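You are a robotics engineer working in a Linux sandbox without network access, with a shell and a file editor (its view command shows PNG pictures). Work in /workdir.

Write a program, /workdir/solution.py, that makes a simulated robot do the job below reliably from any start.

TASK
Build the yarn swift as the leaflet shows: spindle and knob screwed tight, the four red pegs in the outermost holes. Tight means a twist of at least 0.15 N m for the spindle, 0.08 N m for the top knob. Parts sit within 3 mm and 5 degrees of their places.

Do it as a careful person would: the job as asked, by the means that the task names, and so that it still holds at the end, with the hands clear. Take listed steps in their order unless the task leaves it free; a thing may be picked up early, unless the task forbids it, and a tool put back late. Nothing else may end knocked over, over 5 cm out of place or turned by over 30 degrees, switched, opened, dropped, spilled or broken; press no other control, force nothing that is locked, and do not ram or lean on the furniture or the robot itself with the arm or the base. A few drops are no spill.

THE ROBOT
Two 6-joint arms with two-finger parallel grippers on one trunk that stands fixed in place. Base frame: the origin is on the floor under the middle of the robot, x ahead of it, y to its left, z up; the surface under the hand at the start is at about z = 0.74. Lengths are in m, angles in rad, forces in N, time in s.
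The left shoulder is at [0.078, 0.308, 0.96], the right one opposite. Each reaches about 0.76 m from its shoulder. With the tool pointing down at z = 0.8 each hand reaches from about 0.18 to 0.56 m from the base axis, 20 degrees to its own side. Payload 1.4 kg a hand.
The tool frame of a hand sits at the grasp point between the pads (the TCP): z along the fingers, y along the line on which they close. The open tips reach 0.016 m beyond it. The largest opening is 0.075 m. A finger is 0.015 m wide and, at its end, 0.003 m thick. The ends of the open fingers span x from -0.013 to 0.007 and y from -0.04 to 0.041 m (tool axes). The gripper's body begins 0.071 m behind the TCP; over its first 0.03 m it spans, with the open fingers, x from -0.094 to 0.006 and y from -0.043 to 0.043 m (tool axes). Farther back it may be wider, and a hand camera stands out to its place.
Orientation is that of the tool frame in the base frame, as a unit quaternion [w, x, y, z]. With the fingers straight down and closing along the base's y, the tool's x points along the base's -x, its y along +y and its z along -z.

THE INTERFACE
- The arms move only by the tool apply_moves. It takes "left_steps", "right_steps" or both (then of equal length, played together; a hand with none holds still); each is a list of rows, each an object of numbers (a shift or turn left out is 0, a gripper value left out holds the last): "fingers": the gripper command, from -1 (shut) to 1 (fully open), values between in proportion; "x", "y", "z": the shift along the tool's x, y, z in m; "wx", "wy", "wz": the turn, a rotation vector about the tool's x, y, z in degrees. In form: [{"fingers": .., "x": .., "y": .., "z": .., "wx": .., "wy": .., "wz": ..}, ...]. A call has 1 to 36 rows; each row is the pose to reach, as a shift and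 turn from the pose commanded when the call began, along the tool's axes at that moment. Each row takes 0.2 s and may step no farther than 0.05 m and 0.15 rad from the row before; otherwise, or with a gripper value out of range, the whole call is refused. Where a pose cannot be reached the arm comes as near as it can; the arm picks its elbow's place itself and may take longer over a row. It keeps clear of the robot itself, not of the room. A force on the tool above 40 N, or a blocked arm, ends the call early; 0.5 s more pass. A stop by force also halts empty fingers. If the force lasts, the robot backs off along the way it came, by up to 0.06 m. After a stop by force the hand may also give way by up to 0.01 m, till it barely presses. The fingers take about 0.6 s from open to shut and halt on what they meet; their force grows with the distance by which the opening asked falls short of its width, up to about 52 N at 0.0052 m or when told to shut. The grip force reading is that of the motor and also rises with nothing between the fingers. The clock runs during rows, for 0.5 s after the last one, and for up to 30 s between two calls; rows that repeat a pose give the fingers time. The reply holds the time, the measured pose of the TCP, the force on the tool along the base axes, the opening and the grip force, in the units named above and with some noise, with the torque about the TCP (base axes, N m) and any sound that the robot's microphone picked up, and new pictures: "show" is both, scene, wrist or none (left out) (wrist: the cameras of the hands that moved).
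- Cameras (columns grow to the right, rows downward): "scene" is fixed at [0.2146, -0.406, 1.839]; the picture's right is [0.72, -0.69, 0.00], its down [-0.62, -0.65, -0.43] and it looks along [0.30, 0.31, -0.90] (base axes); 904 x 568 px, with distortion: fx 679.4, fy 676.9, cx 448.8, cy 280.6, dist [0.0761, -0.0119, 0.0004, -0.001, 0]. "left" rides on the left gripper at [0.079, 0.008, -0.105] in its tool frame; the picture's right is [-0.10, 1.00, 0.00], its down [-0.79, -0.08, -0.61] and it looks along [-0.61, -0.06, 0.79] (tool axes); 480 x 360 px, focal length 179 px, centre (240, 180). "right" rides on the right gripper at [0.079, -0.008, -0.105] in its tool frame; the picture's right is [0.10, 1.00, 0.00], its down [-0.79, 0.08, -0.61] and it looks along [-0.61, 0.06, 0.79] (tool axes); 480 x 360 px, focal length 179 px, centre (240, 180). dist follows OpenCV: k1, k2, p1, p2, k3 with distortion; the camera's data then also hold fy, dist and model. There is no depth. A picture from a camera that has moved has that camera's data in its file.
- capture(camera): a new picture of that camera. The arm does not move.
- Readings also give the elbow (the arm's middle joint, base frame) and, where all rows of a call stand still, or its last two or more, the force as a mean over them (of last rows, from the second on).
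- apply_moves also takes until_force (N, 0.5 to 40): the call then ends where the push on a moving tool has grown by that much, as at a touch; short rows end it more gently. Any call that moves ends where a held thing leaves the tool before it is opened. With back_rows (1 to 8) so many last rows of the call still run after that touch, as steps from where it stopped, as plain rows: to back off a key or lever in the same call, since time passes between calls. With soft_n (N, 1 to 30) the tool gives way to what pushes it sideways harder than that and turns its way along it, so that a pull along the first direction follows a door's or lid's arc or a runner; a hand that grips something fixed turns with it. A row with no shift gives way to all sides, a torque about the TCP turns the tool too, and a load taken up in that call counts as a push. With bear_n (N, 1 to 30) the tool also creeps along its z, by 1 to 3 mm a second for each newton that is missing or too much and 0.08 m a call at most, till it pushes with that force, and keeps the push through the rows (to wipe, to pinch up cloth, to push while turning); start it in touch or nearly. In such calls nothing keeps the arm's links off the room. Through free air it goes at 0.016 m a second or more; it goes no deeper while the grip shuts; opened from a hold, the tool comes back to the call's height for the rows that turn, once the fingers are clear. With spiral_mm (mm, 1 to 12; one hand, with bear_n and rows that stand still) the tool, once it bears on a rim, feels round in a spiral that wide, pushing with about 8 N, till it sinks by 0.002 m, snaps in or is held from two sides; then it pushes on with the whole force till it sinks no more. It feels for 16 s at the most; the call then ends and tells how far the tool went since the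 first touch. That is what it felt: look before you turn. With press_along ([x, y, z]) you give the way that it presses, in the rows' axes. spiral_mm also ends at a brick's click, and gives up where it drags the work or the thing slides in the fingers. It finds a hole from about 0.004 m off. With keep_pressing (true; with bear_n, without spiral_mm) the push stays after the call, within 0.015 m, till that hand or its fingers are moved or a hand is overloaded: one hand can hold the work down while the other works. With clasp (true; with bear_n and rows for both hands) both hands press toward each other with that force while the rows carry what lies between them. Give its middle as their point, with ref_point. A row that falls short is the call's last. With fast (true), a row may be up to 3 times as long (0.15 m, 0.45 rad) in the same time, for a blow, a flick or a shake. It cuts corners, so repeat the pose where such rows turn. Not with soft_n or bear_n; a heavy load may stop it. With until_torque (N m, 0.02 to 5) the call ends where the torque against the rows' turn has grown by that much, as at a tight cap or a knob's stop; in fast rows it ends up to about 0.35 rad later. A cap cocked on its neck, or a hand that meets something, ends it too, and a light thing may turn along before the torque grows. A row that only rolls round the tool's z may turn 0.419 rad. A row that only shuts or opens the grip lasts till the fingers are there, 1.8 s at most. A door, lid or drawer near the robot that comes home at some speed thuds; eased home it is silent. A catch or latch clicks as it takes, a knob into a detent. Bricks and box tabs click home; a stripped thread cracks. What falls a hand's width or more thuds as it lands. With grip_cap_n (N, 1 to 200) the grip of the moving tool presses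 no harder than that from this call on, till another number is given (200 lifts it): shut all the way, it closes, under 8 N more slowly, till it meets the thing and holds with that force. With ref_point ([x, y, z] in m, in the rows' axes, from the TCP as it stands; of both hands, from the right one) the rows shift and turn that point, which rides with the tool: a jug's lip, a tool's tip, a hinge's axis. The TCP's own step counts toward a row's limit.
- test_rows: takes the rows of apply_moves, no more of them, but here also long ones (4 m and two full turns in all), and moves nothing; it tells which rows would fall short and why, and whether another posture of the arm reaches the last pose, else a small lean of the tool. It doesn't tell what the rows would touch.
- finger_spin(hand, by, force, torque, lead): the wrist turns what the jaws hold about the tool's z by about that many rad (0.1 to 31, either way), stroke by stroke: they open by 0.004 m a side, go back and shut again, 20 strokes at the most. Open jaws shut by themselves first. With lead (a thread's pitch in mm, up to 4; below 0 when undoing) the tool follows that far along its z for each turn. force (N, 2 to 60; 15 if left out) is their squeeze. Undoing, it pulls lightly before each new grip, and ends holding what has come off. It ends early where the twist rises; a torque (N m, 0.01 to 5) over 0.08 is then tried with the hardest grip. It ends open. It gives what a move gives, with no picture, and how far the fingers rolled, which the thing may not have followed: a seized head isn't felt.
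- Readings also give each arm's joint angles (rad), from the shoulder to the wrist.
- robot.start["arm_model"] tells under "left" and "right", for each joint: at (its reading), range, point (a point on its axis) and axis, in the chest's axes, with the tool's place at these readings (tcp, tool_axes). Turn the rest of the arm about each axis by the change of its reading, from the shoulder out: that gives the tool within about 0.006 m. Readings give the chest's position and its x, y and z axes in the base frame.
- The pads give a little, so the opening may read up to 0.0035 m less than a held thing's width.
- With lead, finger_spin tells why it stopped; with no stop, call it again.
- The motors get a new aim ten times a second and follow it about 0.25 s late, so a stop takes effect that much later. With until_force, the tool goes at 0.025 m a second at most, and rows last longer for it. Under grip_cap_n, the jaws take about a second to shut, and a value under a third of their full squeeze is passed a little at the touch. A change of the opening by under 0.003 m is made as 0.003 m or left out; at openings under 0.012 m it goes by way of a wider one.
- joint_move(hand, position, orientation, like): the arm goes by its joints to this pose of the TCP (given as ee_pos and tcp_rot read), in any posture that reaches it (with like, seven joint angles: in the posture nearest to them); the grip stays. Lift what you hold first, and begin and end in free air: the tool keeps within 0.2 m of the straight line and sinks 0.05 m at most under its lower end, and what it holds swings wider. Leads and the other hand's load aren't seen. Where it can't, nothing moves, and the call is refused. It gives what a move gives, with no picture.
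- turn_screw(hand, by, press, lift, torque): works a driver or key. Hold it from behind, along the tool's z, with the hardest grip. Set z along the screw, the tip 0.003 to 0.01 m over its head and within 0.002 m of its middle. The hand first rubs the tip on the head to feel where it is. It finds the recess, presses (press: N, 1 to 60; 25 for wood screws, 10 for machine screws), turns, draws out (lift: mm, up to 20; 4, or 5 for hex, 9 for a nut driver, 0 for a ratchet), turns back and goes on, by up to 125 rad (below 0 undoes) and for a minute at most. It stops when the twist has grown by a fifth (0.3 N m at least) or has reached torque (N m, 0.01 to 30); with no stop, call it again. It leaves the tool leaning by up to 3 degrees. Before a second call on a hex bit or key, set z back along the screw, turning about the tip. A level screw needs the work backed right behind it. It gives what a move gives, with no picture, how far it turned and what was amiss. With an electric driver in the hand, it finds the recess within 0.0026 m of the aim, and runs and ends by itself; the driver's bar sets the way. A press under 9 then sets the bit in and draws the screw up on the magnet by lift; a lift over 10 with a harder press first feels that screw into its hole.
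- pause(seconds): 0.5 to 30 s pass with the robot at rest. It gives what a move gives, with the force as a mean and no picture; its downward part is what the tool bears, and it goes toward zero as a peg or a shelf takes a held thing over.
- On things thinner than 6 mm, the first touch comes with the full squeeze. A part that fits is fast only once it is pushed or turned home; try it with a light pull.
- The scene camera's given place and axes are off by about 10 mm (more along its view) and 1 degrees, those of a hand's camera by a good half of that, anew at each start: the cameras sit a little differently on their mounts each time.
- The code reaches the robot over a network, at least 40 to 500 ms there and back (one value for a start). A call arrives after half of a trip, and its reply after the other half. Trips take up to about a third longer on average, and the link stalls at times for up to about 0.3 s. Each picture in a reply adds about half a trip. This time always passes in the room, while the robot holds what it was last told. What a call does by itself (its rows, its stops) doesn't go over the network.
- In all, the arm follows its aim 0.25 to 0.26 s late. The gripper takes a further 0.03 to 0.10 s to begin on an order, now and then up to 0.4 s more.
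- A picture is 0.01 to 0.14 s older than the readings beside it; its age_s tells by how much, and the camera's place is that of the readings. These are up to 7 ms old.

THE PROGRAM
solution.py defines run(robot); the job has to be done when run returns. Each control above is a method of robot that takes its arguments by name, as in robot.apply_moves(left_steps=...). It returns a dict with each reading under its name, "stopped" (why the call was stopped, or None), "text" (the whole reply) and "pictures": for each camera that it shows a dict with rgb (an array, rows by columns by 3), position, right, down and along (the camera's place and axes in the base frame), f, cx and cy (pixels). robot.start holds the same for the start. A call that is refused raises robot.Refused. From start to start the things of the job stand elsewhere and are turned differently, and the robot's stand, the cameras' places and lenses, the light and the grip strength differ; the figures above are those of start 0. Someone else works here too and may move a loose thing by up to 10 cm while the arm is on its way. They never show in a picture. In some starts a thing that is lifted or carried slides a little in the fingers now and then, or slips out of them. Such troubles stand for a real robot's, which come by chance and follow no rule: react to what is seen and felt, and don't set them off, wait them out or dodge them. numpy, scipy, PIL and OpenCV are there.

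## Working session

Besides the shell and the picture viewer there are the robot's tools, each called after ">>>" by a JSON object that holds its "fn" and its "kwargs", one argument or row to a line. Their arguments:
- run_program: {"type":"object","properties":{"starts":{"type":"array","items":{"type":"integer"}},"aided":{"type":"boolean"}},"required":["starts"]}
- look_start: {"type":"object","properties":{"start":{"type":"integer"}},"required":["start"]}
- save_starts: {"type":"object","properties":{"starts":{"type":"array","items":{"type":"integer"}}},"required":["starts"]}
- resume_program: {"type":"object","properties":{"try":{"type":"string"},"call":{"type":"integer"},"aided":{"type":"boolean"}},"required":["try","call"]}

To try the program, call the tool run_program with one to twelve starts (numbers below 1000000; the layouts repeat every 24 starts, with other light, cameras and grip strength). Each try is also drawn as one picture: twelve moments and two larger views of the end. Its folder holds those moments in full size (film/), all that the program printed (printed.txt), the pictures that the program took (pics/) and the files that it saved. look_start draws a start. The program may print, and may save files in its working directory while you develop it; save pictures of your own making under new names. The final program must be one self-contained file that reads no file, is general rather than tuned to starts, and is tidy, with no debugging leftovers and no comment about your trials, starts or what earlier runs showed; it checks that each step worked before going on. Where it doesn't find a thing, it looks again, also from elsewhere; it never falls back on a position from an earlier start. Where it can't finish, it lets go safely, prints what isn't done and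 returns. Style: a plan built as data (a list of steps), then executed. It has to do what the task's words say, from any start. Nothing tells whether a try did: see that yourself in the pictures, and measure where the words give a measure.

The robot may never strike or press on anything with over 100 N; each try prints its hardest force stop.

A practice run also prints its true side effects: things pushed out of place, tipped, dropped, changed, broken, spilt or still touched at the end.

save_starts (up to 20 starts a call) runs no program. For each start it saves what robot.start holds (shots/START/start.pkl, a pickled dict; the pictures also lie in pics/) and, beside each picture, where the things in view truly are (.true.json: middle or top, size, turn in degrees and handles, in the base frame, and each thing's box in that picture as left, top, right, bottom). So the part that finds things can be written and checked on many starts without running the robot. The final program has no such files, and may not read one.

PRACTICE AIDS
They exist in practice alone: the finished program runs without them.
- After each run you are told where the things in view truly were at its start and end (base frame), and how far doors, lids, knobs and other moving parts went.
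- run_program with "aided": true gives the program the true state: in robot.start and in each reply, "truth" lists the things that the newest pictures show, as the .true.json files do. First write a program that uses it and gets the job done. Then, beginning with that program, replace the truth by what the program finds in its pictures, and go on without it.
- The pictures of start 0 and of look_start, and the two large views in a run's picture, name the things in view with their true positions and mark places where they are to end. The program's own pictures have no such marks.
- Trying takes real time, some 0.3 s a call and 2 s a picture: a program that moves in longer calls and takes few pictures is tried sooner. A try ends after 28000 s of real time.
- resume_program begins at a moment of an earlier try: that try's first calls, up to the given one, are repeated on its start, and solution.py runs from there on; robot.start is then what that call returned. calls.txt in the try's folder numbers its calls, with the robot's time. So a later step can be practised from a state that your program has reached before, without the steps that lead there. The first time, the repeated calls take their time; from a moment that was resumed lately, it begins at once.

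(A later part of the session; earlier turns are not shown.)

```bash
cd /workdir && cat src/h_steps.py
```

```text
# ---------------------------------------------------------------------------------------------
# The steps
# ---------------------------------------------------------------------------------------------

PITCH, THREAD = 1 * MM, 6 * MM


class Workshop(Handling):
    """The kinds of step that the plan is made of. Each may be begun again after some trouble."""

    def __init__(self, robot):
        super().__init__(robot)
        self.mishaps = Trouble, robot.Refused, np.linalg.LinAlgError
        self.turned = dict.fromkeys(self.parts, 0.0)

    def fit(self, part, base, seat, hover, **heights):
        """Puts a part on its seat."""
        self.joints[part] = Joint(self.parts[part], self.parts[base], seat, hover, **heights)
        self.bring(self.joints[part])

    def mount(self, part, base, height, hover):
        """Puts an arm on the spindle, lengthwise on the board, where it has most room."""
        node = self.parts[part]
        heading = yaw_of(node.world()) if node.parent is self.parts[base] else np.pi / 2
        self.fit(part, base, flat(z=height, yaw=heading - yaw_of(self.parts[base].world())), hover)

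    def crown(self, part, **fitting):
        """Puts a part on top of the swift, after swinging the arms aside if it lies under one of them."""
        node, arm = self.parts[part], self.parts["lower arm"].world()
        x, y, _ = apply(inv(arm), node.world()[:3, 3])
        if node.parent is self.world.board and min(abs(x), abs(y)) < 0.045 and np.hypot(x, y) < 0.225:
            self.steer(lambda: flat(*arm[:2, 3], 0, yaw_of(arm) + wrap(np.arctan2(y, x) + np.pi / 4, np.pi / 2)))
        self.fit(part, **fitting)

    def peg(self, part):
        """Puts a peg into the free outermost hole that is farthest from the peg block."""
        if part in self.joints:
            self.bring(self.joints[part])
            return
        taken = [(joint.base.name, joint.seat[0, 3]) for joint in self.joints.values()]
        ways = {(arm, x): np.linalg.norm(apply(self.parts[arm].world(), (x, 0, 0)) - PEG_SEATS[0][:3, 3])
                for arm, x in product(ARMS, (OUTER_HOLE, -OUTER_HOLE)) if (arm, x) not in taken}
        arm, x = max(ways, key=ways.get)
        self.fit(part, arm, flat(x, 0, 4 * MM), 0.0165, near=4 * MM)

    def jiggle(self, part):
        """Pushes a thin part to and fro with the open fingers, three ways at least, till it lies flat on its seat."""
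        self.restore(part)
        joint = replace(self.joints[part], near=1.2 * MM)
        grip = joint.part.kind.grip
        hand, holds = longest_stroke(self.hands, grip, joint.goal(), Terrain(self.world, 0.003, [joint.base]))
        for done, share in enumerate((0.5, 0.15, 0.85) * 4):
            hold = joint.goal() @ holds[int(share * len(holds))]
            self.travel(hand, within_reach(hand, raised(hold, 0.025)), grip.opening)
            if self.seated(hand, joint) and done >= 3:
                return
            hand.land(hold)
            sweep = (PLAY / 2 + 4 * MM) * np.sin(np.linspace(0, 4 * np.pi, 33)[1:])
            hand.follow(hand.angles(np.array([hold @ flat(y=y) for y in sweep])), 0)
        raise Trouble(f"the {part} does not drop home")

    def screw(self, part, grip, torque, press):
        """Turns a part clockwise, stroke by stroke, till its resistance has twice been felt to have grown by torque.

        Near the end of the thread it goes in small steps and presses down, so that the feet do not turn along.
        """
        if self.restore(part):
            self.turned[part] = 0
        joint, world = replace(self.joints[part], near=self.joints[part].near - THREAD), self.world
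        node, base = joint.part, joint.base
        hand, holds = longest_stroke(self.hands, grip, node.world(), Terrain(world, 0.003, [node]))
        at = middle = len(holds) // 2
        self.reach(hand, node, holds[middle], grip)
        readings, stops = [], 0
        for _ in range(30):
            hand.land(node.world() @ holds[0], node.world() @ holds[at:0:-2], fast=True)
            self.shut(hand, node, holds[0], grip)
            axis, at = node.world(), 0
            while at < len(holds) - 1 and stops < 2:
                free = int((THREAD / PITCH * 2 * np.pi - 60 * DEG - self.turned[part]) / STROKE_STEP)
                steps = holds[at + 1:at + 1 + max(free, 1)]
                at += len(steps)
                self.turned[part] += len(steps) * STROKE_STEP
                hand.follow(hand.angles(axis @ steps), hand.bias(axis[:3, 3], -(4 if free > 0 else press) * UP))
                readings.append(hand.wrench[5])
                rises = np.array(readings[-3:]) - min(np.median(readings), 0.1)
                stops += rises[-1] > torque or rises.min() > 0.8 * torque
                TRACE("%.0f:%.2f" % (self.turned[part] / DEG, hand.wrench[5]))
            node.pose = node.pose @ flat(z=max(THREAD - PITCH * self.turned[part] / (2 * np.pi), 0) - joint.misfit()[2])
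            hand.relax()
            hand.grip(grip.opening)
            world.loosen(base, spread(1, 1, 0, 0, 0, 6 if stops else 4))
            world.loosen(node, spread(0, 0, 1 if stops else 0.5, 0, 0, 0))
            self.sight(hand, node, base)
            if stops == 2:
                back = holds[np.linspace(at, middle, 1 + abs(at - middle)).astype(int)]
                hand.follow(hand.angles(raised(axis @ back, 5 * MM)))
                self.withdraw(hand, node, grip)
                if self.seated(hand, joint):
                    return
                break
        raise Trouble(f"the {part} does not get tight")

    def slide(self, leftmost):
        """Slides the swift toward where the left hand reaches all its holes, with the arms square to the board."""
        x, y, _ = apply(self.world.trunk.world(), (0.41, 0.12, 0))
        self.steer(lambda: flat(np.clip(x, -0.05, 0.015), np.clip(y, -0.05, leftmost), 0, np.pi / 2))

    def align(self):
        """Turns the arms in line with the feet."""
        self.steer(self.parts["studded foot"].world)

    def steer(self, site):
        """Moves the swift by one of its arms till the lower arm lies over the pose that site gives."""
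        world, base, arms = self.world, self.parts["studded foot"], [self.parts[name] for name in ARMS]
        for _ in range(5):
            goal = turned_like(raised(site(), arms[0].pose[2, 3]), arms[0])
            miss = twist(inv(goal) @ arms[0].world())
            TRACE("steer", miss)
            if np.hypot(*miss[:2]) < 0.018 and abs(miss[5]) < 2 * DEG:
                return
            here, there, shift = Room(world), Room(world, [base]), goal @ inv(arms[0].world())
            carries = {arm: Carry(Holds(self.hands, arm.kind, arm.world(), here, 0.03),
                                  Holds(self.hands, arm.kind, shift @ arm.world(), there, 0.03)) for arm in arms}
            arm, carry = min(carries.items(), key=lambda entry: entry[1].strain)
            if np.isinf(carry.strain):
                break
            hand, hold, grip = carry.hand, inv(arm.world()) @ carry.take, arm.kind.grip
            self.reach(hand, arm, hold, grip)
            self.shut(hand, arm, hold, grip)
            grasp = inv(arms[0].world()) @ arm.world() @ hold
            for _ in range(3):
                moved = hand.pose @ inv(grasp)
                way, turn = (goal - moved)[:3, 3] * [1, 1, 0], yaw_of(inv(moved) @ goal)
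                TRACE("drag", way * 1e3, round(turn / DEG, 1))
                if np.linalg.norm(way) > 0.012:
                    pull = hand.bias(hand.pose[:3, 3], 3 * unit(way))
                elif abs(turn) > 0.7 * DEG:
                    pull, goal = 0, frame(-way) @ goal
                else:
                    break
                count = 4 + int(max(np.linalg.norm(way) / 0.008, abs(turn) / 0.04))
                hand.follow(hand.angles(line(moved, goal, eased(count)) @ grasp), pull)
            hand.relax()
            moved = hand.pose @ inv(grasp)
            base.pose = flat(*moved[:2, 3], yaw=yaw_of(base.pose))
            arms[0].pose = arms[0].pose @ flat(yaw=yaw_of(inv(arms[0].world()) @ moved))
            world.loosen(base, spread(3, 3, 0, 0, 0, 5))
            world.loosen(arms[0], spread(0, 0, 0, 0, 0, 5))
            self.withdraw(hand, arm, grip)
            self.sight(hand, arm, base)
        raise Trouble("the arms cannot be brought in line")

    def straighten(self, part):
        """Looks whether a peg leans in its hole, as it may after the arms have rocked, and if so sets it upright."""
        if self.restore(part):
            self.align()
        joint = self.joints[part]
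        node, grip = joint.part, joint.part.kind.grip
        for _ in range(4):
            hand = self.regard(node)
            self.world.reset(node, joint.base, joint.seat, spread(0.3, 0.3, 0.1, 3, 3, 0))
            self.sight(hand, node, joint.base)
            TRACE("lean", joint.misfit())
            if np.linalg.norm(joint.misfit()[3:5]) < 2.5 * DEG:
                return
            carry, _ = route(self.hands, node, joint.goal(), 0)
            hand, hold = carry.hand, inv(node.world()) @ carry.take
            self.reach(hand, node, hold, grip)
            self.shut(hand, node, hold, grip)
            hand.land(joint.goal() @ hold)
            hand.relax()
            self.withdraw(hand, node, grip)
        raise Trouble(f"{part} does not stand upright")

    def leave(self):
        """Sets down what a hand still holds, and takes both hands clear."""
        for hand in self.hands:
            with suppress(*self.mishaps):
                self.clear(hand)
                if hand.held:
                    self.set_down(hand)
        for hand in self.hands:
            with suppress(*self.mishaps):
                self.park(hand)


def step(text, action, **arguments):
    return text, action, arguments


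PLAN = [
    step("find the parts", Workshop.survey),
    step("lay the cross foot into the studded foot", Workshop.fit,
         part="cross foot", base="studded foot", seat=flat(yaw=np.pi / 2), hover=0.025),
    step("set the spindle on the stud", Workshop.fit,
         part="spindle", base="studded foot", seat=flat(z=0.02), hover=0.015, near=10.5 * MM, tip=11 * MM),
    step("screw the spindle tight", Workshop.screw, part="spindle", grip=Grip(20, 4, 11), torque=0.23, press=14),
    step("put the collar on", Workshop.fit, part="collar", base="studded foot", seat=flat(z=0.02), hover=0.084),
    step("put the bearing ring on", Workshop.fit, part="ring", base="studded foot", seat=flat(z=0.06), hover=0.044),
    step("put the lower arm on", Workshop.mount, part="lower arm", base="studded foot", height=0.068, hover=0.036),
    step("lay the upper arm into the lower one", Workshop.fit,
         part="upper arm", base="lower arm", seat=flat(yaw=np.pi / 2), hover=0.036),
    step("slide the swift to where its arms can swing", Workshop.slide, leftmost=0.035),
    step("put the washer on", Workshop.fit,
         part="washer", base="studded foot", seat=flat(z=0.086), hover=0.018, near=6 * MM),
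    step("see that the washer lies flat", Workshop.jiggle, part="washer"),
    step("set the knob on the spindle", Workshop.crown,
         part="knob", base="studded foot", seat=flat(z=0.09), hover=0.014, near=8.5 * MM, tip=10 * MM),
    step("screw the knob tight", Workshop.screw, part="knob", grip=Grip(30, 2.5, 8), torque=0.14, press=10),
    step("slide the swift to where all its holes are in reach", Workshop.slide, leftmost=0.12),
    *[step(f"put {name} into an outermost hole", Workshop.peg, part=name) for name in PEGS],
    step("turn the arms in line with the feet", Workshop.align),
    *[step(f"see that {name} stands upright", Workshop.straighten, part=name) for name in PEGS],
]
ATTEMPTS = 6


def carry_out(shop, text, action, arguments):
    """Does one step, again and again if need be; tells whether it is done."""
    trouble = None
    for attempt in range(ATTEMPTS):
        try:
            if trouble:
                shop.recover(trouble, afresh=attempt % 2 == 0)
            action(shop, **arguments)
            return True
        except shop.mishaps as error:
            trouble = error
            print(f"{text}: {trouble}")
    return False


def run(robot):
    shop = Workshop(robot)
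    remaining = list(PLAN)
    while remaining and carry_out(shop, *remaining[0]):
        remaining.pop(0)
    shop.leave()
    print("Not done: " + "; ".join(text for text, _, _ in remaining) if remaining else "The yarn swift is built.")
```

```bash
cd /workdir && cat src/c_vision.py
```

```text
# ---------------------------------------------------------------------------------------------
# Pictures
# ---------------------------------------------------------------------------------------------

RANDOM = np.random.default_rng(0)


def colour(rgb):
    """Brightness, warmth and greenness, on the scale of COLOURS."""
    red, green, blue = np.moveaxis(np.log(np.maximum(rgb, 0) + 8), -1, 0)
    return np.stack([(red + green + blue) / 3, red - blue, 1.2 * (2 * green - red - blue)], -1)


def ramp(values, low, high):
    return np.clip((values - low) / (high - low), 0, 1)


def lookup(image, pixels, method=cv2.INTER_LINEAR):
    pixels = pixels.astype(np.float32)
    return cv2.remap(image, pixels[..., 0], pixels[..., 1], method, borderMode=cv2.BORDER_REPLICATE)


class Picture:
    def __init__(self, data):
        self.rgb = data["rgb"].astype(np.float32)
        self.light = self.rgb ** 2 / 255
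        self.focal = data["f"]
        self.centre = np.array([data["cx"], data["cy"]]) - 0.5
        self.size = np.array(self.rgb.shape[1::-1])

    def project(self, points):
        return points[..., :2] / np.maximum(points[..., 2:], 1e-6) * self.focal + self.centre

    def rays(self, pixels):
        return np.c_[(pixels - self.centre) / self.focal, np.ones(len(pixels))]

    def holds(self, pixels, border=5):
        return ((pixels > border) & (pixels < self.size - 1 - border)).all(-1)

    @cached_property
    def colours(self):
        """The colour of each pixel, with the tint of the grey things taken out."""
        colours = colour(cv2.GaussianBlur(self.rgb, (0, 0), 1.0))
        tint = np.array([-0.07, 0.02])
        for _ in range(3):
            tint = np.median(colours[(abs(colours[..., 1:] - tint) < [0.3, 0.2]).all(-1)][:, 1:], 0)
        return (colours - np.r_[0, tint]).astype(np.float32)

    def likeness(self, material):
        """How much each pixel looks like the material, and whether it tells at all."""
        bright, warm, green = np.moveaxis(self.colours, -1, 0)
        wood, tells = ramp(warm, 0.25, 0.45), np.ones_like(warm)
        if material == TABLE:
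            return ramp(green, 0.12, 0.3) * (1 - wood), 1 - wood
        if material == BRASS:
            return ramp(warm, 0.4, 0.7) * ramp(green, 0.25, 0.45), tells
        if material == WHITE:
            return bright / 0.8, 1 - wood
        if material == BLACK:
            return np.minimum(warm, 0.1) * 2 - bright / 0.8, 1 - wood
        if material == PINE:
            return wood * ramp(green, 0.01, 0.09) * ramp(green, 0.6, 0.4), tells
        return wood * ramp(green, 0.06, -0.02) * ramp(green, -0.4, -0.25), tells


@dataclass
class Edges:
    """Points on the predicted edges in a picture, and the real edges found across each."""
    owner: np.ndarray
    along: np.ndarray       # the point's x in the frame of its owner
    mark: np.ndarray        # whether its edge runs across that x, so that it fixes a bar lengthwise
    crease: np.ndarray      # whether it lies between two faces of its owner
    pixels: np.ndarray
    normals: np.ndarray
    slopes: np.ndarray      # how far each state of the filter shifts the point, in pixels
    noise: np.ndarray
    weight: np.ndarray
    places: np.ndarray      # half-pixel steps across the edge, refined at the real edges
    strength: np.ndarray

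    @classmethod
    def none(cls, states):
        return cls(np.zeros(0, int), np.zeros(0), *np.zeros((2, 0), bool), *np.zeros((2, 0, 2)),
                   np.zeros((0, states)), *np.zeros((2, 0)), *np.zeros((2, 0, 1)))

    def __len__(self):
        return len(self.owner)

    def __getitem__(self, chosen):
        return Edges(*(values[chosen] for values in vars(self).values()))

    def nearest(self, shift, blur):
        """The place of the best real edge near each shifted point, and how well it fits."""
        fit = self.strength * np.exp(-0.5 * ((self.places - shift[:, None]) / blur) ** 2)
        best = np.arange(len(self)), fit.argmax(1)
        return self.places[best], fit[best]

    def confirmed(self, step):
        return self.nearest(self.slopes @ step, 0.4 + self.noise[:, None])[1] > 0.35

    def search(self, cov, start):
        """The likely change of the state that lays most points on real edges, and their number."""
        root = np.linalg.cholesky(cov + 1e-14 * np.eye(len(cov)))
        effect = self.slopes @ root
        basis = root @ np.linalg.eigh(effect.T @ effect)[1][:, -7:]
        effect, shift = self.slopes @ basis, self.slopes @ start
        span = self.places.shape[1]
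        steps = (np.arange(span) - span // 2) / 2
        rows = np.arange(len(self)) * (span + 2)
        best, mean, scatter = np.zeros(7), np.zeros(7), 1.5 * np.eye(7)
        first = np.clip(np.sqrt((effect ** 2).sum(1).mean()) / 2, 0.6, 4)
        for blur in np.geomspace(first, 0.6, int(3 + 2.5 * first)):
            kernel = np.exp(-0.5 * ((steps[:, None] - steps) / blur) ** 2)
            table = np.pad(np.minimum(self.strength @ kernel, 1), ((0, 0), (1, 1))).ravel()
            trials = np.vstack([0 * best, best, RANDOM.multivariate_normal(mean, scatter, 250)])
            columns = np.clip(2 * (shift + trials @ effect.T) + span // 2 + 1.5, 0, span + 1).astype(int)
            scores = table[rows + columns].sum(1) - 0.5 * (trials ** 2).sum(1)
            elite = trials[np.argsort(-scores)[:25]]
            scatter = 0.25 * scatter + 0.75 * (elite - mean).T @ (elite - mean) / len(elite)
            best, mean = elite[0], elite.mean(0)
        step, _ = self.solve(cov, -start, start + basis @ best)
        return step, self.nearest(self.slopes @ step, 0.25 + self.noise[:, None])[1].sum()

    def solve(self, cov, gone, step):
        """A robust Kalman update from step on, for a state that lies by gone off its prior mean."""
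        for blur in (1.0, 0.7, 0.5, 0.4):
            places, fit = self.nearest(self.slopes @ step, blur + self.noise[:, None])
            weighted = self.slopes.T * (self.weight * fit)
            after = np.linalg.solve(np.eye(len(cov)) + cov @ weighted @ self.slopes, cov)
            step = after @ (weighted @ (places + self.slopes @ gone)) - gone
        return step, (after + after.T) / 2


def scan(picture, pixels, normals, materials, sides, reach):
    """Looks across predicted edges for real ones with the right change of colour."""
    steps = np.arange(-2 * reach - 5, 2 * reach + 6) / 2
    grid = pixels[:, None] + steps[:, None] * normals[:, None]
    along = (normals[:, ::-1] * [1, -1])[:, None]
    light = sum(lookup(picture.light, grid + k * along, cv2.INTER_CUBIC) for k in (-1, 0, 1)) / 3
    pairs = (light[:, 1:] + light[:, :-1]) / 2
    rise = np.linalg.norm(pairs[:, 5:-2] - pairs[:, 2:-5], axis=2)
    before, here, after = rise[:, :-2], rise[:, 1:-1], rise[:, 2:]
    places = steps[5:-5] + np.clip((before - after) / np.minimum(before - 2 * here + after, -1e-6), -1, 1) / 4
    shades = colour(np.sqrt(255 * np.maximum(pairs, 0)))
    change = shades[:, 9:] - shades[:, :-9]
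    expected = COLOURS[materials[1]] - COLOURS[materials[0]]
    expected[:, 0] -= sides[1] * 1.0 - sides[0]
    hue = (expected[:, 1:] ** 2).sum(1, keepdims=True)
    by_hue = ramp((change[..., 1:] * expected[:, None, 1:]).sum(2) / np.maximum(hue, 1e-6), 0.15, 0.4)
    by_shade = ramp(change[..., 0] * np.sign(expected[:, :1]), 0.08, 0.3)
    by_any = ramp(np.linalg.norm(change, axis=2), 0.15, 0.5)
    gleam = (materials == SHEEN).any(0) & (materials == STEEL).any(0)
    loose = np.isin(materials, (UNKNOWN, STEEL, SHEEN, WHITE)).any(0) & ~gleam
    plain = np.isin(materials, (HOLE, GRIPPER)).any(0) | (hue[:, 0] < 0.1)
    strength = np.select([(loose | plain & (abs(expected[:, 0]) < 0.35))[:, None], plain[:, None]],
                         [by_any, by_shade], by_hue)
    strongest = cv2.dilate(here, np.ones((1, 9)))
    return places, strength * ((here >= before) & (here > after)) * ramp(here / (strongest + 1e-6), 0.4, 0.9)


# ---------------------------------------------------------------------------------------------
# The estimate of the world
# ---------------------------------------------------------------------------------------------

class Node:
    """A frame with a pose in its parent. Its error, a twist in its own axes, is part of the filter."""

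    def __init__(self, name, parent, pose, shape=None, kind=None):
        self.name, self.parent, self.pose, self.kind = name, parent, pose, kind
        self.shape = kind.shape if kind else shape
        self.states = None
        self.stray = None       # how it may get displaced unnoticed, as a covariance
        self.play = None        # how far it may wander from one picture to the next, as standard deviations
        self.steady = False     # whether pictures serve only to tell that it has not strayed
        self.known = True

    def world(self):
        return self.parent.world() @ self.pose if self.parent else self.pose

    def under(self, node):
        return self is node or self.parent is not None and self.parent.under(node)

    def found(self):
        return self.known and (self.parent is None or self.parent.found())

    def motions(self):
        return adjoint(self.world())

    def correct(self, step):
        self.pose = self.pose @ nudge(step)


class Tool(Node):
    """A tool frame at the end of joints whose readings are off by a lasting and a passing error."""
    OFFSETS = np.array([0.012, 0.01, 0.01, 0.04, 0.035, 0.035])
    WOBBLE = np.array([0.004, 0.003, 0.003, 0.005, 0.004, 0.004])

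    def __init__(self, side, parent, angles):
        super().__init__(side, parent, None, PALM)
        self.angles, self.errors = angles, np.zeros(12)
        self.errors[3] = 0.05
        self.correct(0)

    def offsets(self):
        return self.errors[:6] + self.errors[6:]

    def motions(self):
        return np.tile(adjoint(self.parent.world()) @ self.screws, 2)

    def correct(self, step):
        self.errors = self.errors + step
        self.pose, self.screws = forward(self.name, self.angles + self.offsets())


class Sighting:
    """The edge points of a thing that a picture should show, and those of them that it does."""

    def __init__(self, edges, hits):
        self.edges, self.hits, self.count = edges, hits, len(hits)
        self.share = hits.mean() if self.count else 0.0
        self.score = self.count * (2 * self.share - 1)

    def __getitem__(self, chosen):
        return Sighting(self.edges[chosen], self.hits[chosen])

    @property
    def marks(self):
        return self[self.edges.mark]

    @property
    def merit(self):
        return self.score + 2 * self.marks.score

    def missing(self, kind):
        """Whether so little of the thing shows that it cannot be there. Metal and black never show well."""
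        return self.count >= 20 and self.share < (0.25 if kind.material in (STEEL, BRASS, BLACK) else 0.4)

    def convincing(self, kind):
        return self.count >= 25 and self.share > (0.55 if kind.material == STEEL else 0.65)


class World:
    """Where everything is, in the frame of the work board: the origin lies in the middle of its top."""

    def __init__(self):
        self.nodes, self.cov = [], np.zeros((0, 0))
        self.board = self.add(Node("board", None, np.eye(4), BOARD))
        self.table = self.add(Node("table", self.board, np.eye(4), TABLE_TOP))
        self.holders = [self.add(Node(name, self.board, *holder)) for name, holder in HOLDERS.items()]
        self.trunk = self.add(Node("trunk", None, flat(-0.43, -0.06, -0.748)), spread(60, 100, 3, 0.1, 0.1, 2.5))

    def add(self, node, sigmas=None):
        self.nodes.append(node)
        if sigmas is not None:
            node.states = slice(len(self.cov), len(self.cov) + len(sigmas))
            self.cov = np.pad(self.cov, (0, len(sigmas)))
            self.loosen(node, sigmas)
        return node

    def bodies(self):
        return [node for node in self.nodes if node.shape and node.found()]

    def memory(self):
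        return self.cov.copy(), [dict(vars(node)) for node in self.nodes]

    def recall(self, memory):
        self.cov = memory[0].copy()
        for node, state in zip(self.nodes, memory[1]):
            vars(node).update(state)

    def jacobian(self, node):
        """The twist of a node for each state of the filter."""
        result = np.zeros((6, len(self.cov)))
        while node:
            if node.states:
                result[:, node.states] = node.motions()
            node = node.parent
        return result

    def correct(self, step):
        for node in self.nodes:
            if node.states:
                node.correct(step[node.states])

    def widened(self, cov, node, extra):
        cov = cov.copy()
        cov[node.states, node.states] += extra
        return cov

    def loosen(self, node, sigmas):
        self.cov = self.widened(self.cov, node, np.diag(sigmas ** 2))

    def reset(self, node, parent, pose, sigmas):
        """Forgets what was known of a node and puts it somewhere anew."""
        node.parent, node.pose, node.known, node.steady, node.play = parent, pose, True, False, None
        self.cov[node.states] = self.cov[:, node.states] = 0
        self.loosen(node, sigmas)

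    def reparent(self, node, parent):
        """Lets a node move with another parent from now on."""
        change = np.eye(len(self.cov))
        change[node.states] = adjoint(inv(node.world())) @ (self.jacobian(node) - self.jacobian(parent))
        self.cov = change @ self.cov @ change.T
        node.parent, node.pose, node.steady, node.play = parent, inv(parent.world()) @ node.world(), False, None

    def relative(self, node, other, axes):
        """The twist of node against other, in the frame axes, for each state of the filter."""
        return adjoint(inv(axes)) @ (self.jacobian(node) - self.jacobian(other))

    def inform(self, slopes, misses, sigmas):
        """A Kalman update with something that is known apart from the pictures."""
        gain = np.linalg.solve(slopes @ self.cov @ slopes.T + np.diag(np.square(sigmas)), slopes @ self.cov).T
        self.correct(gain @ misses)
        self.cov = self.cov - gain @ slopes @ self.cov

    def move(self, tool, angles):
        """Takes new joint readings; the passing errors change the more, the farther the arm went."""
        passing = slice(tool.states.start + 6, tool.states.stop)
        kept = np.exp(-abs(angles - tool.angles).max() / 0.25)
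        self.cov[passing] *= kept
        self.cov[:, passing] *= kept
        self.cov[passing, passing] += np.diag(tool.WOBBLE ** 2 * (1.2 - kept ** 2))
        tool.angles = angles
        tool.correct(np.r_[np.zeros(6), (kept - 1) * tool.errors[6:]])

    def cast(self, view, rays, bodies):
        """What the rays of a camera at view meet first: depth, material, normal and the node's number."""
        depth, material = np.full(len(rays), np.inf), np.zeros(len(rays), int)
        normal, owner = np.zeros(rays.shape), np.full(len(rays), -1)
        for node in bodies:
            pose = node.world()
            seen = inv(view) @ pose
            corners = apply(seen, node.shape.corners)
            bounds = corners[:, :2] / np.maximum(corners[:, 2:], 1e-4)
            near = np.flatnonzero(((rays[:, :2] >= bounds.min(0)) & (rays[:, :2] <= bounds.max(0))).all(1))
            if len(near) and corners[:, 2].max() > 0:
                found = node.shape.cast(inv(seen)[:3, 3], rays[near] @ seen[:3, :3])
                first = found[0] < depth[near]
                hit = near[first]
                depth[hit], material[hit], owner[hit] = found[0][first], found[1][first], self.nodes.index(node)
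                normal[hit] = found[2][first] @ pose[:3, :3].T
        return depth, material, normal, owner

    def outlines(self, picture, view, nodes):
        """Evenly spaced points on the edges of the nodes that fall into the picture."""
        rows = [np.zeros((0, 9))]
        for node in nodes:
            seen = inv(view) @ node.world()
            own, steps, lines = node.shape.edges(inv(seen)[:3, 3])
            points = apply(seen, own)
            pixels = picture.project(points)
            mark = abs(unit(steps)[:, 0]) < 0.9
            steps = picture.project(points + steps @ seen[:3, :3].T) - pixels
            spacing = 6 if node is self.board else 1.5 if node.shape.corners.max() < 0.1 else 3
            passed = np.cumsum(np.minimum(np.linalg.norm(steps, axis=1) / spacing, 1)).astype(int)
            kept = (np.diff(passed, prepend=0) > 0) & picture.holds(pixels) & (points[:, 2] > 0.02)
            number = self.nodes.index(node)
            rows.append(np.c_[points, unit(steps[:, ::-1]) * [-1, 1], own[:, 0], mark, 0 * lines + number,
                              lines + 1000 * number][kept])
        rows = np.vstack(rows)
        return rows[:, :3], rows[:, 3:5], rows[:, 5], rows[:, 6] > 0, *rows[:, 7:].astype(int).T

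    def edges(self, picture, camera, nodes, reach=10):
        """The edges of the nodes that the camera should see, matched with the picture."""
        view = camera.world()
        points, normals, along, mark, owner, lines = self.outlines(picture, view, nodes)
        pixels = picture.project(points)
        rays = picture.rays(np.vstack([pixels + k * normals for k in (-2.6, -0.5, 0, 0.5, 2.6)]))
        depth, material, facing, met = (values.reshape(5, len(points), *values.shape[1:])
                                        for values in self.cast(view, rays, self.bodies()))
        own, side = met == owner, facing[..., 2] < 0.6
        alike = (material[:, None] == material) & ((facing[:, None] * facing).sum(-1) > 0.5 * np.isfinite(depth) - 0.01)
        crowded = ~(alike[0, 1] & alike[3, 4])
        border = material[1] != material[3]
        fringe = border & (own[[1, 3]] & side[[1, 3]] & own[[0, 4]] & ~side[[0, 4]]).any(0)
        grounded = border & (own[[0, 4]] & side[[0, 4]] & (depth[[4, 0]] < depth[2] + 0.008)).any(0)
        outline = (own | (depth > points[:, 2] - 0.005)).all(0) & (material[0] != material[4]) & ~fringe
        crease = own.all(0) & ~border & ~crowded & (material[0] != BRASS)
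        kept = (depth[2] > points[:, 2] - MM) & own[[1, 3]].any(0) & ~alike[1, 3] & (outline | crease)
        if not kept.any():
            return Edges.none(len(self.cov))
        noise = np.where(crowded | grounded | (material == STEEL).any(0), 0.55, 0.25)[kept]
        points, pixels, normals, along, mark, crease, owner, lines = (
            values[kept] for values in (points, pixels, normals, along, mark, crease, owner, lines))
        material, sides = material[[0, 4]][:, kept], side[[0, 4]][:, kept]
        noise[owner == self.nodes.index(self.board)] = 0.6
        _, line, counts = np.unique(lines, return_inverse=True, return_counts=True)
        pull = np.c_[normals, -(normals * points[:, :2]).sum(1) / points[:, 2]] * picture.focal / points[:, 2:]
        pull, slopes = np.c_[pull, np.cross(points, pull)], np.zeros((len(points), len(self.cov)))
        for number in np.unique(owner):
            slopes[owner == number] = pull[owner == number] @ self.relative(self.nodes[number], camera, view)
        weight = 1 / (noise ** 2 * (1 + 0.12 * counts[line]))
        return Edges(owner, along, mark, crease, pixels, normals, slopes, noise, weight,
                     *scan(picture, pixels, normals, material, sides, reach))

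    def locate(self, picture, camera, nodes):
        """Brings the camera's pose near enough to the truth that single edges can be told apart."""
        def agreement():
            edges = self.edges(picture, camera, nodes)
            return edges.confirmed(edges.search(self.cov, np.zeros(len(self.cov)))[0]).mean() if len(edges) > 60 else 1

        before, memory = agreement(), self.memory()
        for sigma in (0.004, 0.012, 0.03) if before < 0.7 else ():
            self.loosen(camera.parent, np.repeat([0, sigma], 6))
            self.adjust(picture, camera, nodes, self.cov, (30, 12))
            if agreement() > max(before + 0.15, 0.65):
                return
            self.recall(memory)

    def observe(self, picture, camera, focus=()):
        """Corrects the estimate with a picture, and tells how well each part in it was seen."""
        nodes = [self.board, *self.holders] + [node for node in self.bodies() if node.kind]
        for node in nodes:
            if node.play is not None:
                self.loosen(node, node.play)
        self.locate(picture, camera, [node for node in nodes if node.under(self.board)])
        edges = self.edges(picture, camera, nodes)
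        prior, strayed = self.cov, set()
        step = still = np.zeros(len(prior))

        def members(node, apart):
            inner = [other for other in apart if other.under(node) and other is not node]
            return np.isin(edges.owner, [number for number, other in enumerate(self.nodes)
                                         if other.under(node) and not any(map(other.under, inner))])

        used = members(self.board, focus)
        if used.any():
            step, _ = edges[used].search(prior, step)
        step, cov = edges[used].solve(prior, still, step)
        movable = [node for node in nodes if node in focus or node.stray is not None]
        for node in sorted(movable, key=lambda node: not any(map(node.under, focus))):
            chosen = members(node, movable)
            part = edges[chosen]
            if len(part) < 10 or used[chosen].all() and (len(part) < 30 or part.confirmed(step).mean() > 0.6):
                continue
            near, score = part.search(cov, step)
            if node.stray is not None:
                wider, better = part.search(self.widened(cov, node, node.stray), near)
                if better > score + 3 + 0.1 * len(part) and part.confirmed(wider).mean() > 0.5:
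                    prior, near = self.widened(prior, node, node.stray), wider
                    strayed.add(node)
            if node in strayed or not node.steady:
                used |= chosen
                step, cov = edges[used].solve(prior, still, near)
        self.correct(step)
        if len(edges) and abs(edges.slopes @ step).max() > 1:
            edges = self.edges(picture, camera, nodes, reach=3)
            idle = [number for number, node in enumerate(self.nodes) if node.steady and node not in strayed]
            step, cov = edges[~np.isin(edges.owner, idle)].solve(prior, step, still)
            self.correct(step)
        self.cov = cov
        TRACE(*["STRAYED " + node.name for node in strayed])
        return Sighting(edges, edges.confirmed(step))[~edges.crease]

    def of(self, sighting, node):
        """The share of a sighting that belongs to a node and to what sits on it."""
        numbers = [number for number, other in enumerate(self.nodes) if other.under(node)]
        return sighting[np.isin(sighting.edges.owner, numbers)]

    def adjust(self, picture, camera, nodes, cov, reaches):
        """Fits the edges of some nodes alone, from afar; returns the covariance after it."""
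        gone = step = np.zeros(len(cov))
        for reach in reaches:
            edges = self.edges(picture, camera, nodes, reach)
            if len(edges) < 10:
                return cov, Sighting(edges, np.zeros(len(edges)))
            step = edges.search(cov * (reach / reaches[0]) ** 2, 0 * step)[0] if reach > 3 else 0 * step
            step, after = edges.solve(cov, gone, step)
            self.correct(step)
            gone = gone + step
        return after, Sighting(edges, edges.confirmed(step))

    def register(self, picture, camera):
        """Finds the board in a picture, from any first guess; tells whether that has worked."""
        memory = self.memory()
        for _ in range(5):
            self.frame_board(picture, camera)
            self.cov, seen = self.adjust(picture, camera, [self.board], self.cov, (8, 3))
            TRACE("register", seen.count, round(seen.share, 2))
            if seen.count >= 25 and seen.share > 0.6:
                return True
            self.recall(memory)
        return False

    def frame_board(self, picture, camera):
        """Lays the board's outline roughly on the border between the felt and the table."""
        view = camera.world()
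        pixels = RANDOM.uniform(0, picture.size - 1, (4000, 2))
        green, tells = (lookup(image, pixels[None])[0] for image in picture.likeness(TABLE))
        rays = picture.rays(pixels)
        free = np.isinf(self.cast(view, rays, [node for node in self.bodies() if not node.under(self.board)])[0])
        kept = free & (tells > 0.9) & (rays @ view[2, :3] < -0.45)
        rays, green = rays[kept], green[kept]
        slopes = self.relative(camera, self.board, view)
        prior = slopes @ self.cov @ slopes.T
        mean, scatter = np.zeros(6), prior
        for soft in np.geomspace(0.02, 0.002, 16):
            trials = RANDOM.multivariate_normal(mean, scatter, 300)
            eyes = apply(view, trials[:, :3])[:, :, None]
            aims = view[:3, :3] @ Rotation.from_rotvec(trials[:, 3:]).as_matrix() @ rays.T
            spots = eyes - aims * eyes[:, 2:] / np.minimum(aims[:, 2:], -0.05)
            beyond = np.maximum(abs(spots[:, 0]) - BOARD_X, abs(spots[:, 1]) - BOARD_Y)
            inside = ramp(beyond, soft, -soft)
            scores = (inside * (0.5 - 2 * green) + (1 - inside) * (2 * green - 1) * ramp(beyond, 0.04, 0.025)).sum(1)
            elite = trials[np.argsort((trials @ np.linalg.inv(prior) * trials).sum(1) - scores)[:30]]
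            scatter = 0.3 * scatter + 0.7 * (elite - mean).T @ (elite - mean) / len(elite)
            mean = elite.mean(0)
        self.inform(slopes, mean, spread(5, 5, 5, 0.8, 0.8, 0.8))

    def lying(self, x, y, yaw=0.0):
        """The pose of a thing that rests at this place on the board, or on the table beside it."""
        beside = abs(x) > BOARD_X or abs(y) > BOARD_Y
        return flat(x, y, -BOARD_THICKNESS * beside, yaw)

    def candidates(self, picture, camera, node):
        """Places on the board where a patch of the node's colour and size shows, the best first."""
        kind = node.kind
        cell = max(3, kind.length / 70) * MM
        xs, ys = np.arange(-0.215, 0.28, cell), np.arange(-0.56, 0.5, cell)
        grid = np.stack(np.meshgrid(xs, ys, [kind.level * MM], indexing="ij"), -1)[:, :, 0]
        pixels = picture.project(apply(inv(camera.world()), grid))
        shown = picture.holds(pixels, 1)
        others = [other for other in self.bodies() if other not in (node, self.board, self.table)]
        shown[shown] = np.isinf(self.cast(camera.world(), picture.rays(pixels[shown]), others)[0])
        like, tells = (lookup(image, pixels) for image in picture.likeness(kind.material))
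        tells = tells * shown
        half = int((kind.length / 2 + 18) * MM / cell)
        u, v = np.mgrid[-half:half + 1, -half:half + 1] * cell / MM

        def mean(weights):
            kernel = (weights / weights.sum()).astype(np.float32)
            total, seen = (cv2.filter2D(image, -1, kernel, borderType=cv2.BORDER_CONSTANT)
                           for image in (like * tells, tells))
            return total / np.maximum(seen, 0.01), seen

        best, turn = np.zeros(shown.shape), np.zeros(shown.shape)
        for yaw in [0] if kind.round else np.arange(0, np.pi, 16 / kind.length):
            along, across = u * np.cos(yaw) + v * np.sin(yaw), v * np.cos(yaw) - u * np.sin(yaw)
            if kind.round:
                beyond, weight = np.hypot(u, v) - kind.width / 2, 1.0
                sectors = [np.cos(np.arctan2(v, u) - angle) > 0.7 for angle in np.arange(0, 360, 60) * DEG]
            else:
                beyond = np.maximum(abs(along) - kind.length / 2, abs(across) - kind.width / 2)
                weight, sectors = 1.0 + 4 * (abs(along) > kind.length / 2 - 15), [True]
            inner, seen = mean(weight * (beyond < -1))
            outer = np.sort([mean(weight * sector * (beyond > 3) * (beyond < 14))[0] for sector in sectors], 0)
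            score = (inner - outer[len(outer) // 2:].mean(0)) * ramp(seen, 0.4, 0.75)
            turn[score > best], best = yaw, np.maximum(best, score)
        peaks = np.argwhere((best > 0.15) & (best == cv2.dilate(best, np.ones((11, 11)))))
        peaks = sorted(map(tuple, peaks), key=lambda peak: -best[peak])[:6]
        return [self.lying(*grid[peak][:2], turn[peak]) for peak in peaks]

    def try_at(self, picture, camera, node, parent, pose, cov, shape=None):
        """Fits a node with what sits on it near a pose, and changes nothing; returns its pose and sighting."""
        memory = self.memory()
        node.parent, node.pose, node.known, node.shape = parent, pose, True, shape or node.shape
        nodes = [other for other in self.bodies() if other.under(node)]
        _, seen = self.adjust(picture, camera, nodes, self.widened(0 * self.cov, node, cov), (10, 5, 3))
        pose = node.pose
        self.recall(memory)
        return pose, seen

    def best_of(self, picture, camera, node, parent, poses, cov):
        """The best of the fits near several poses."""
        fits = [self.try_at(picture, camera, node, parent, pose, cov) for pose in poses]
        return max(fits, key=lambda fit: fit[1].merit)
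```

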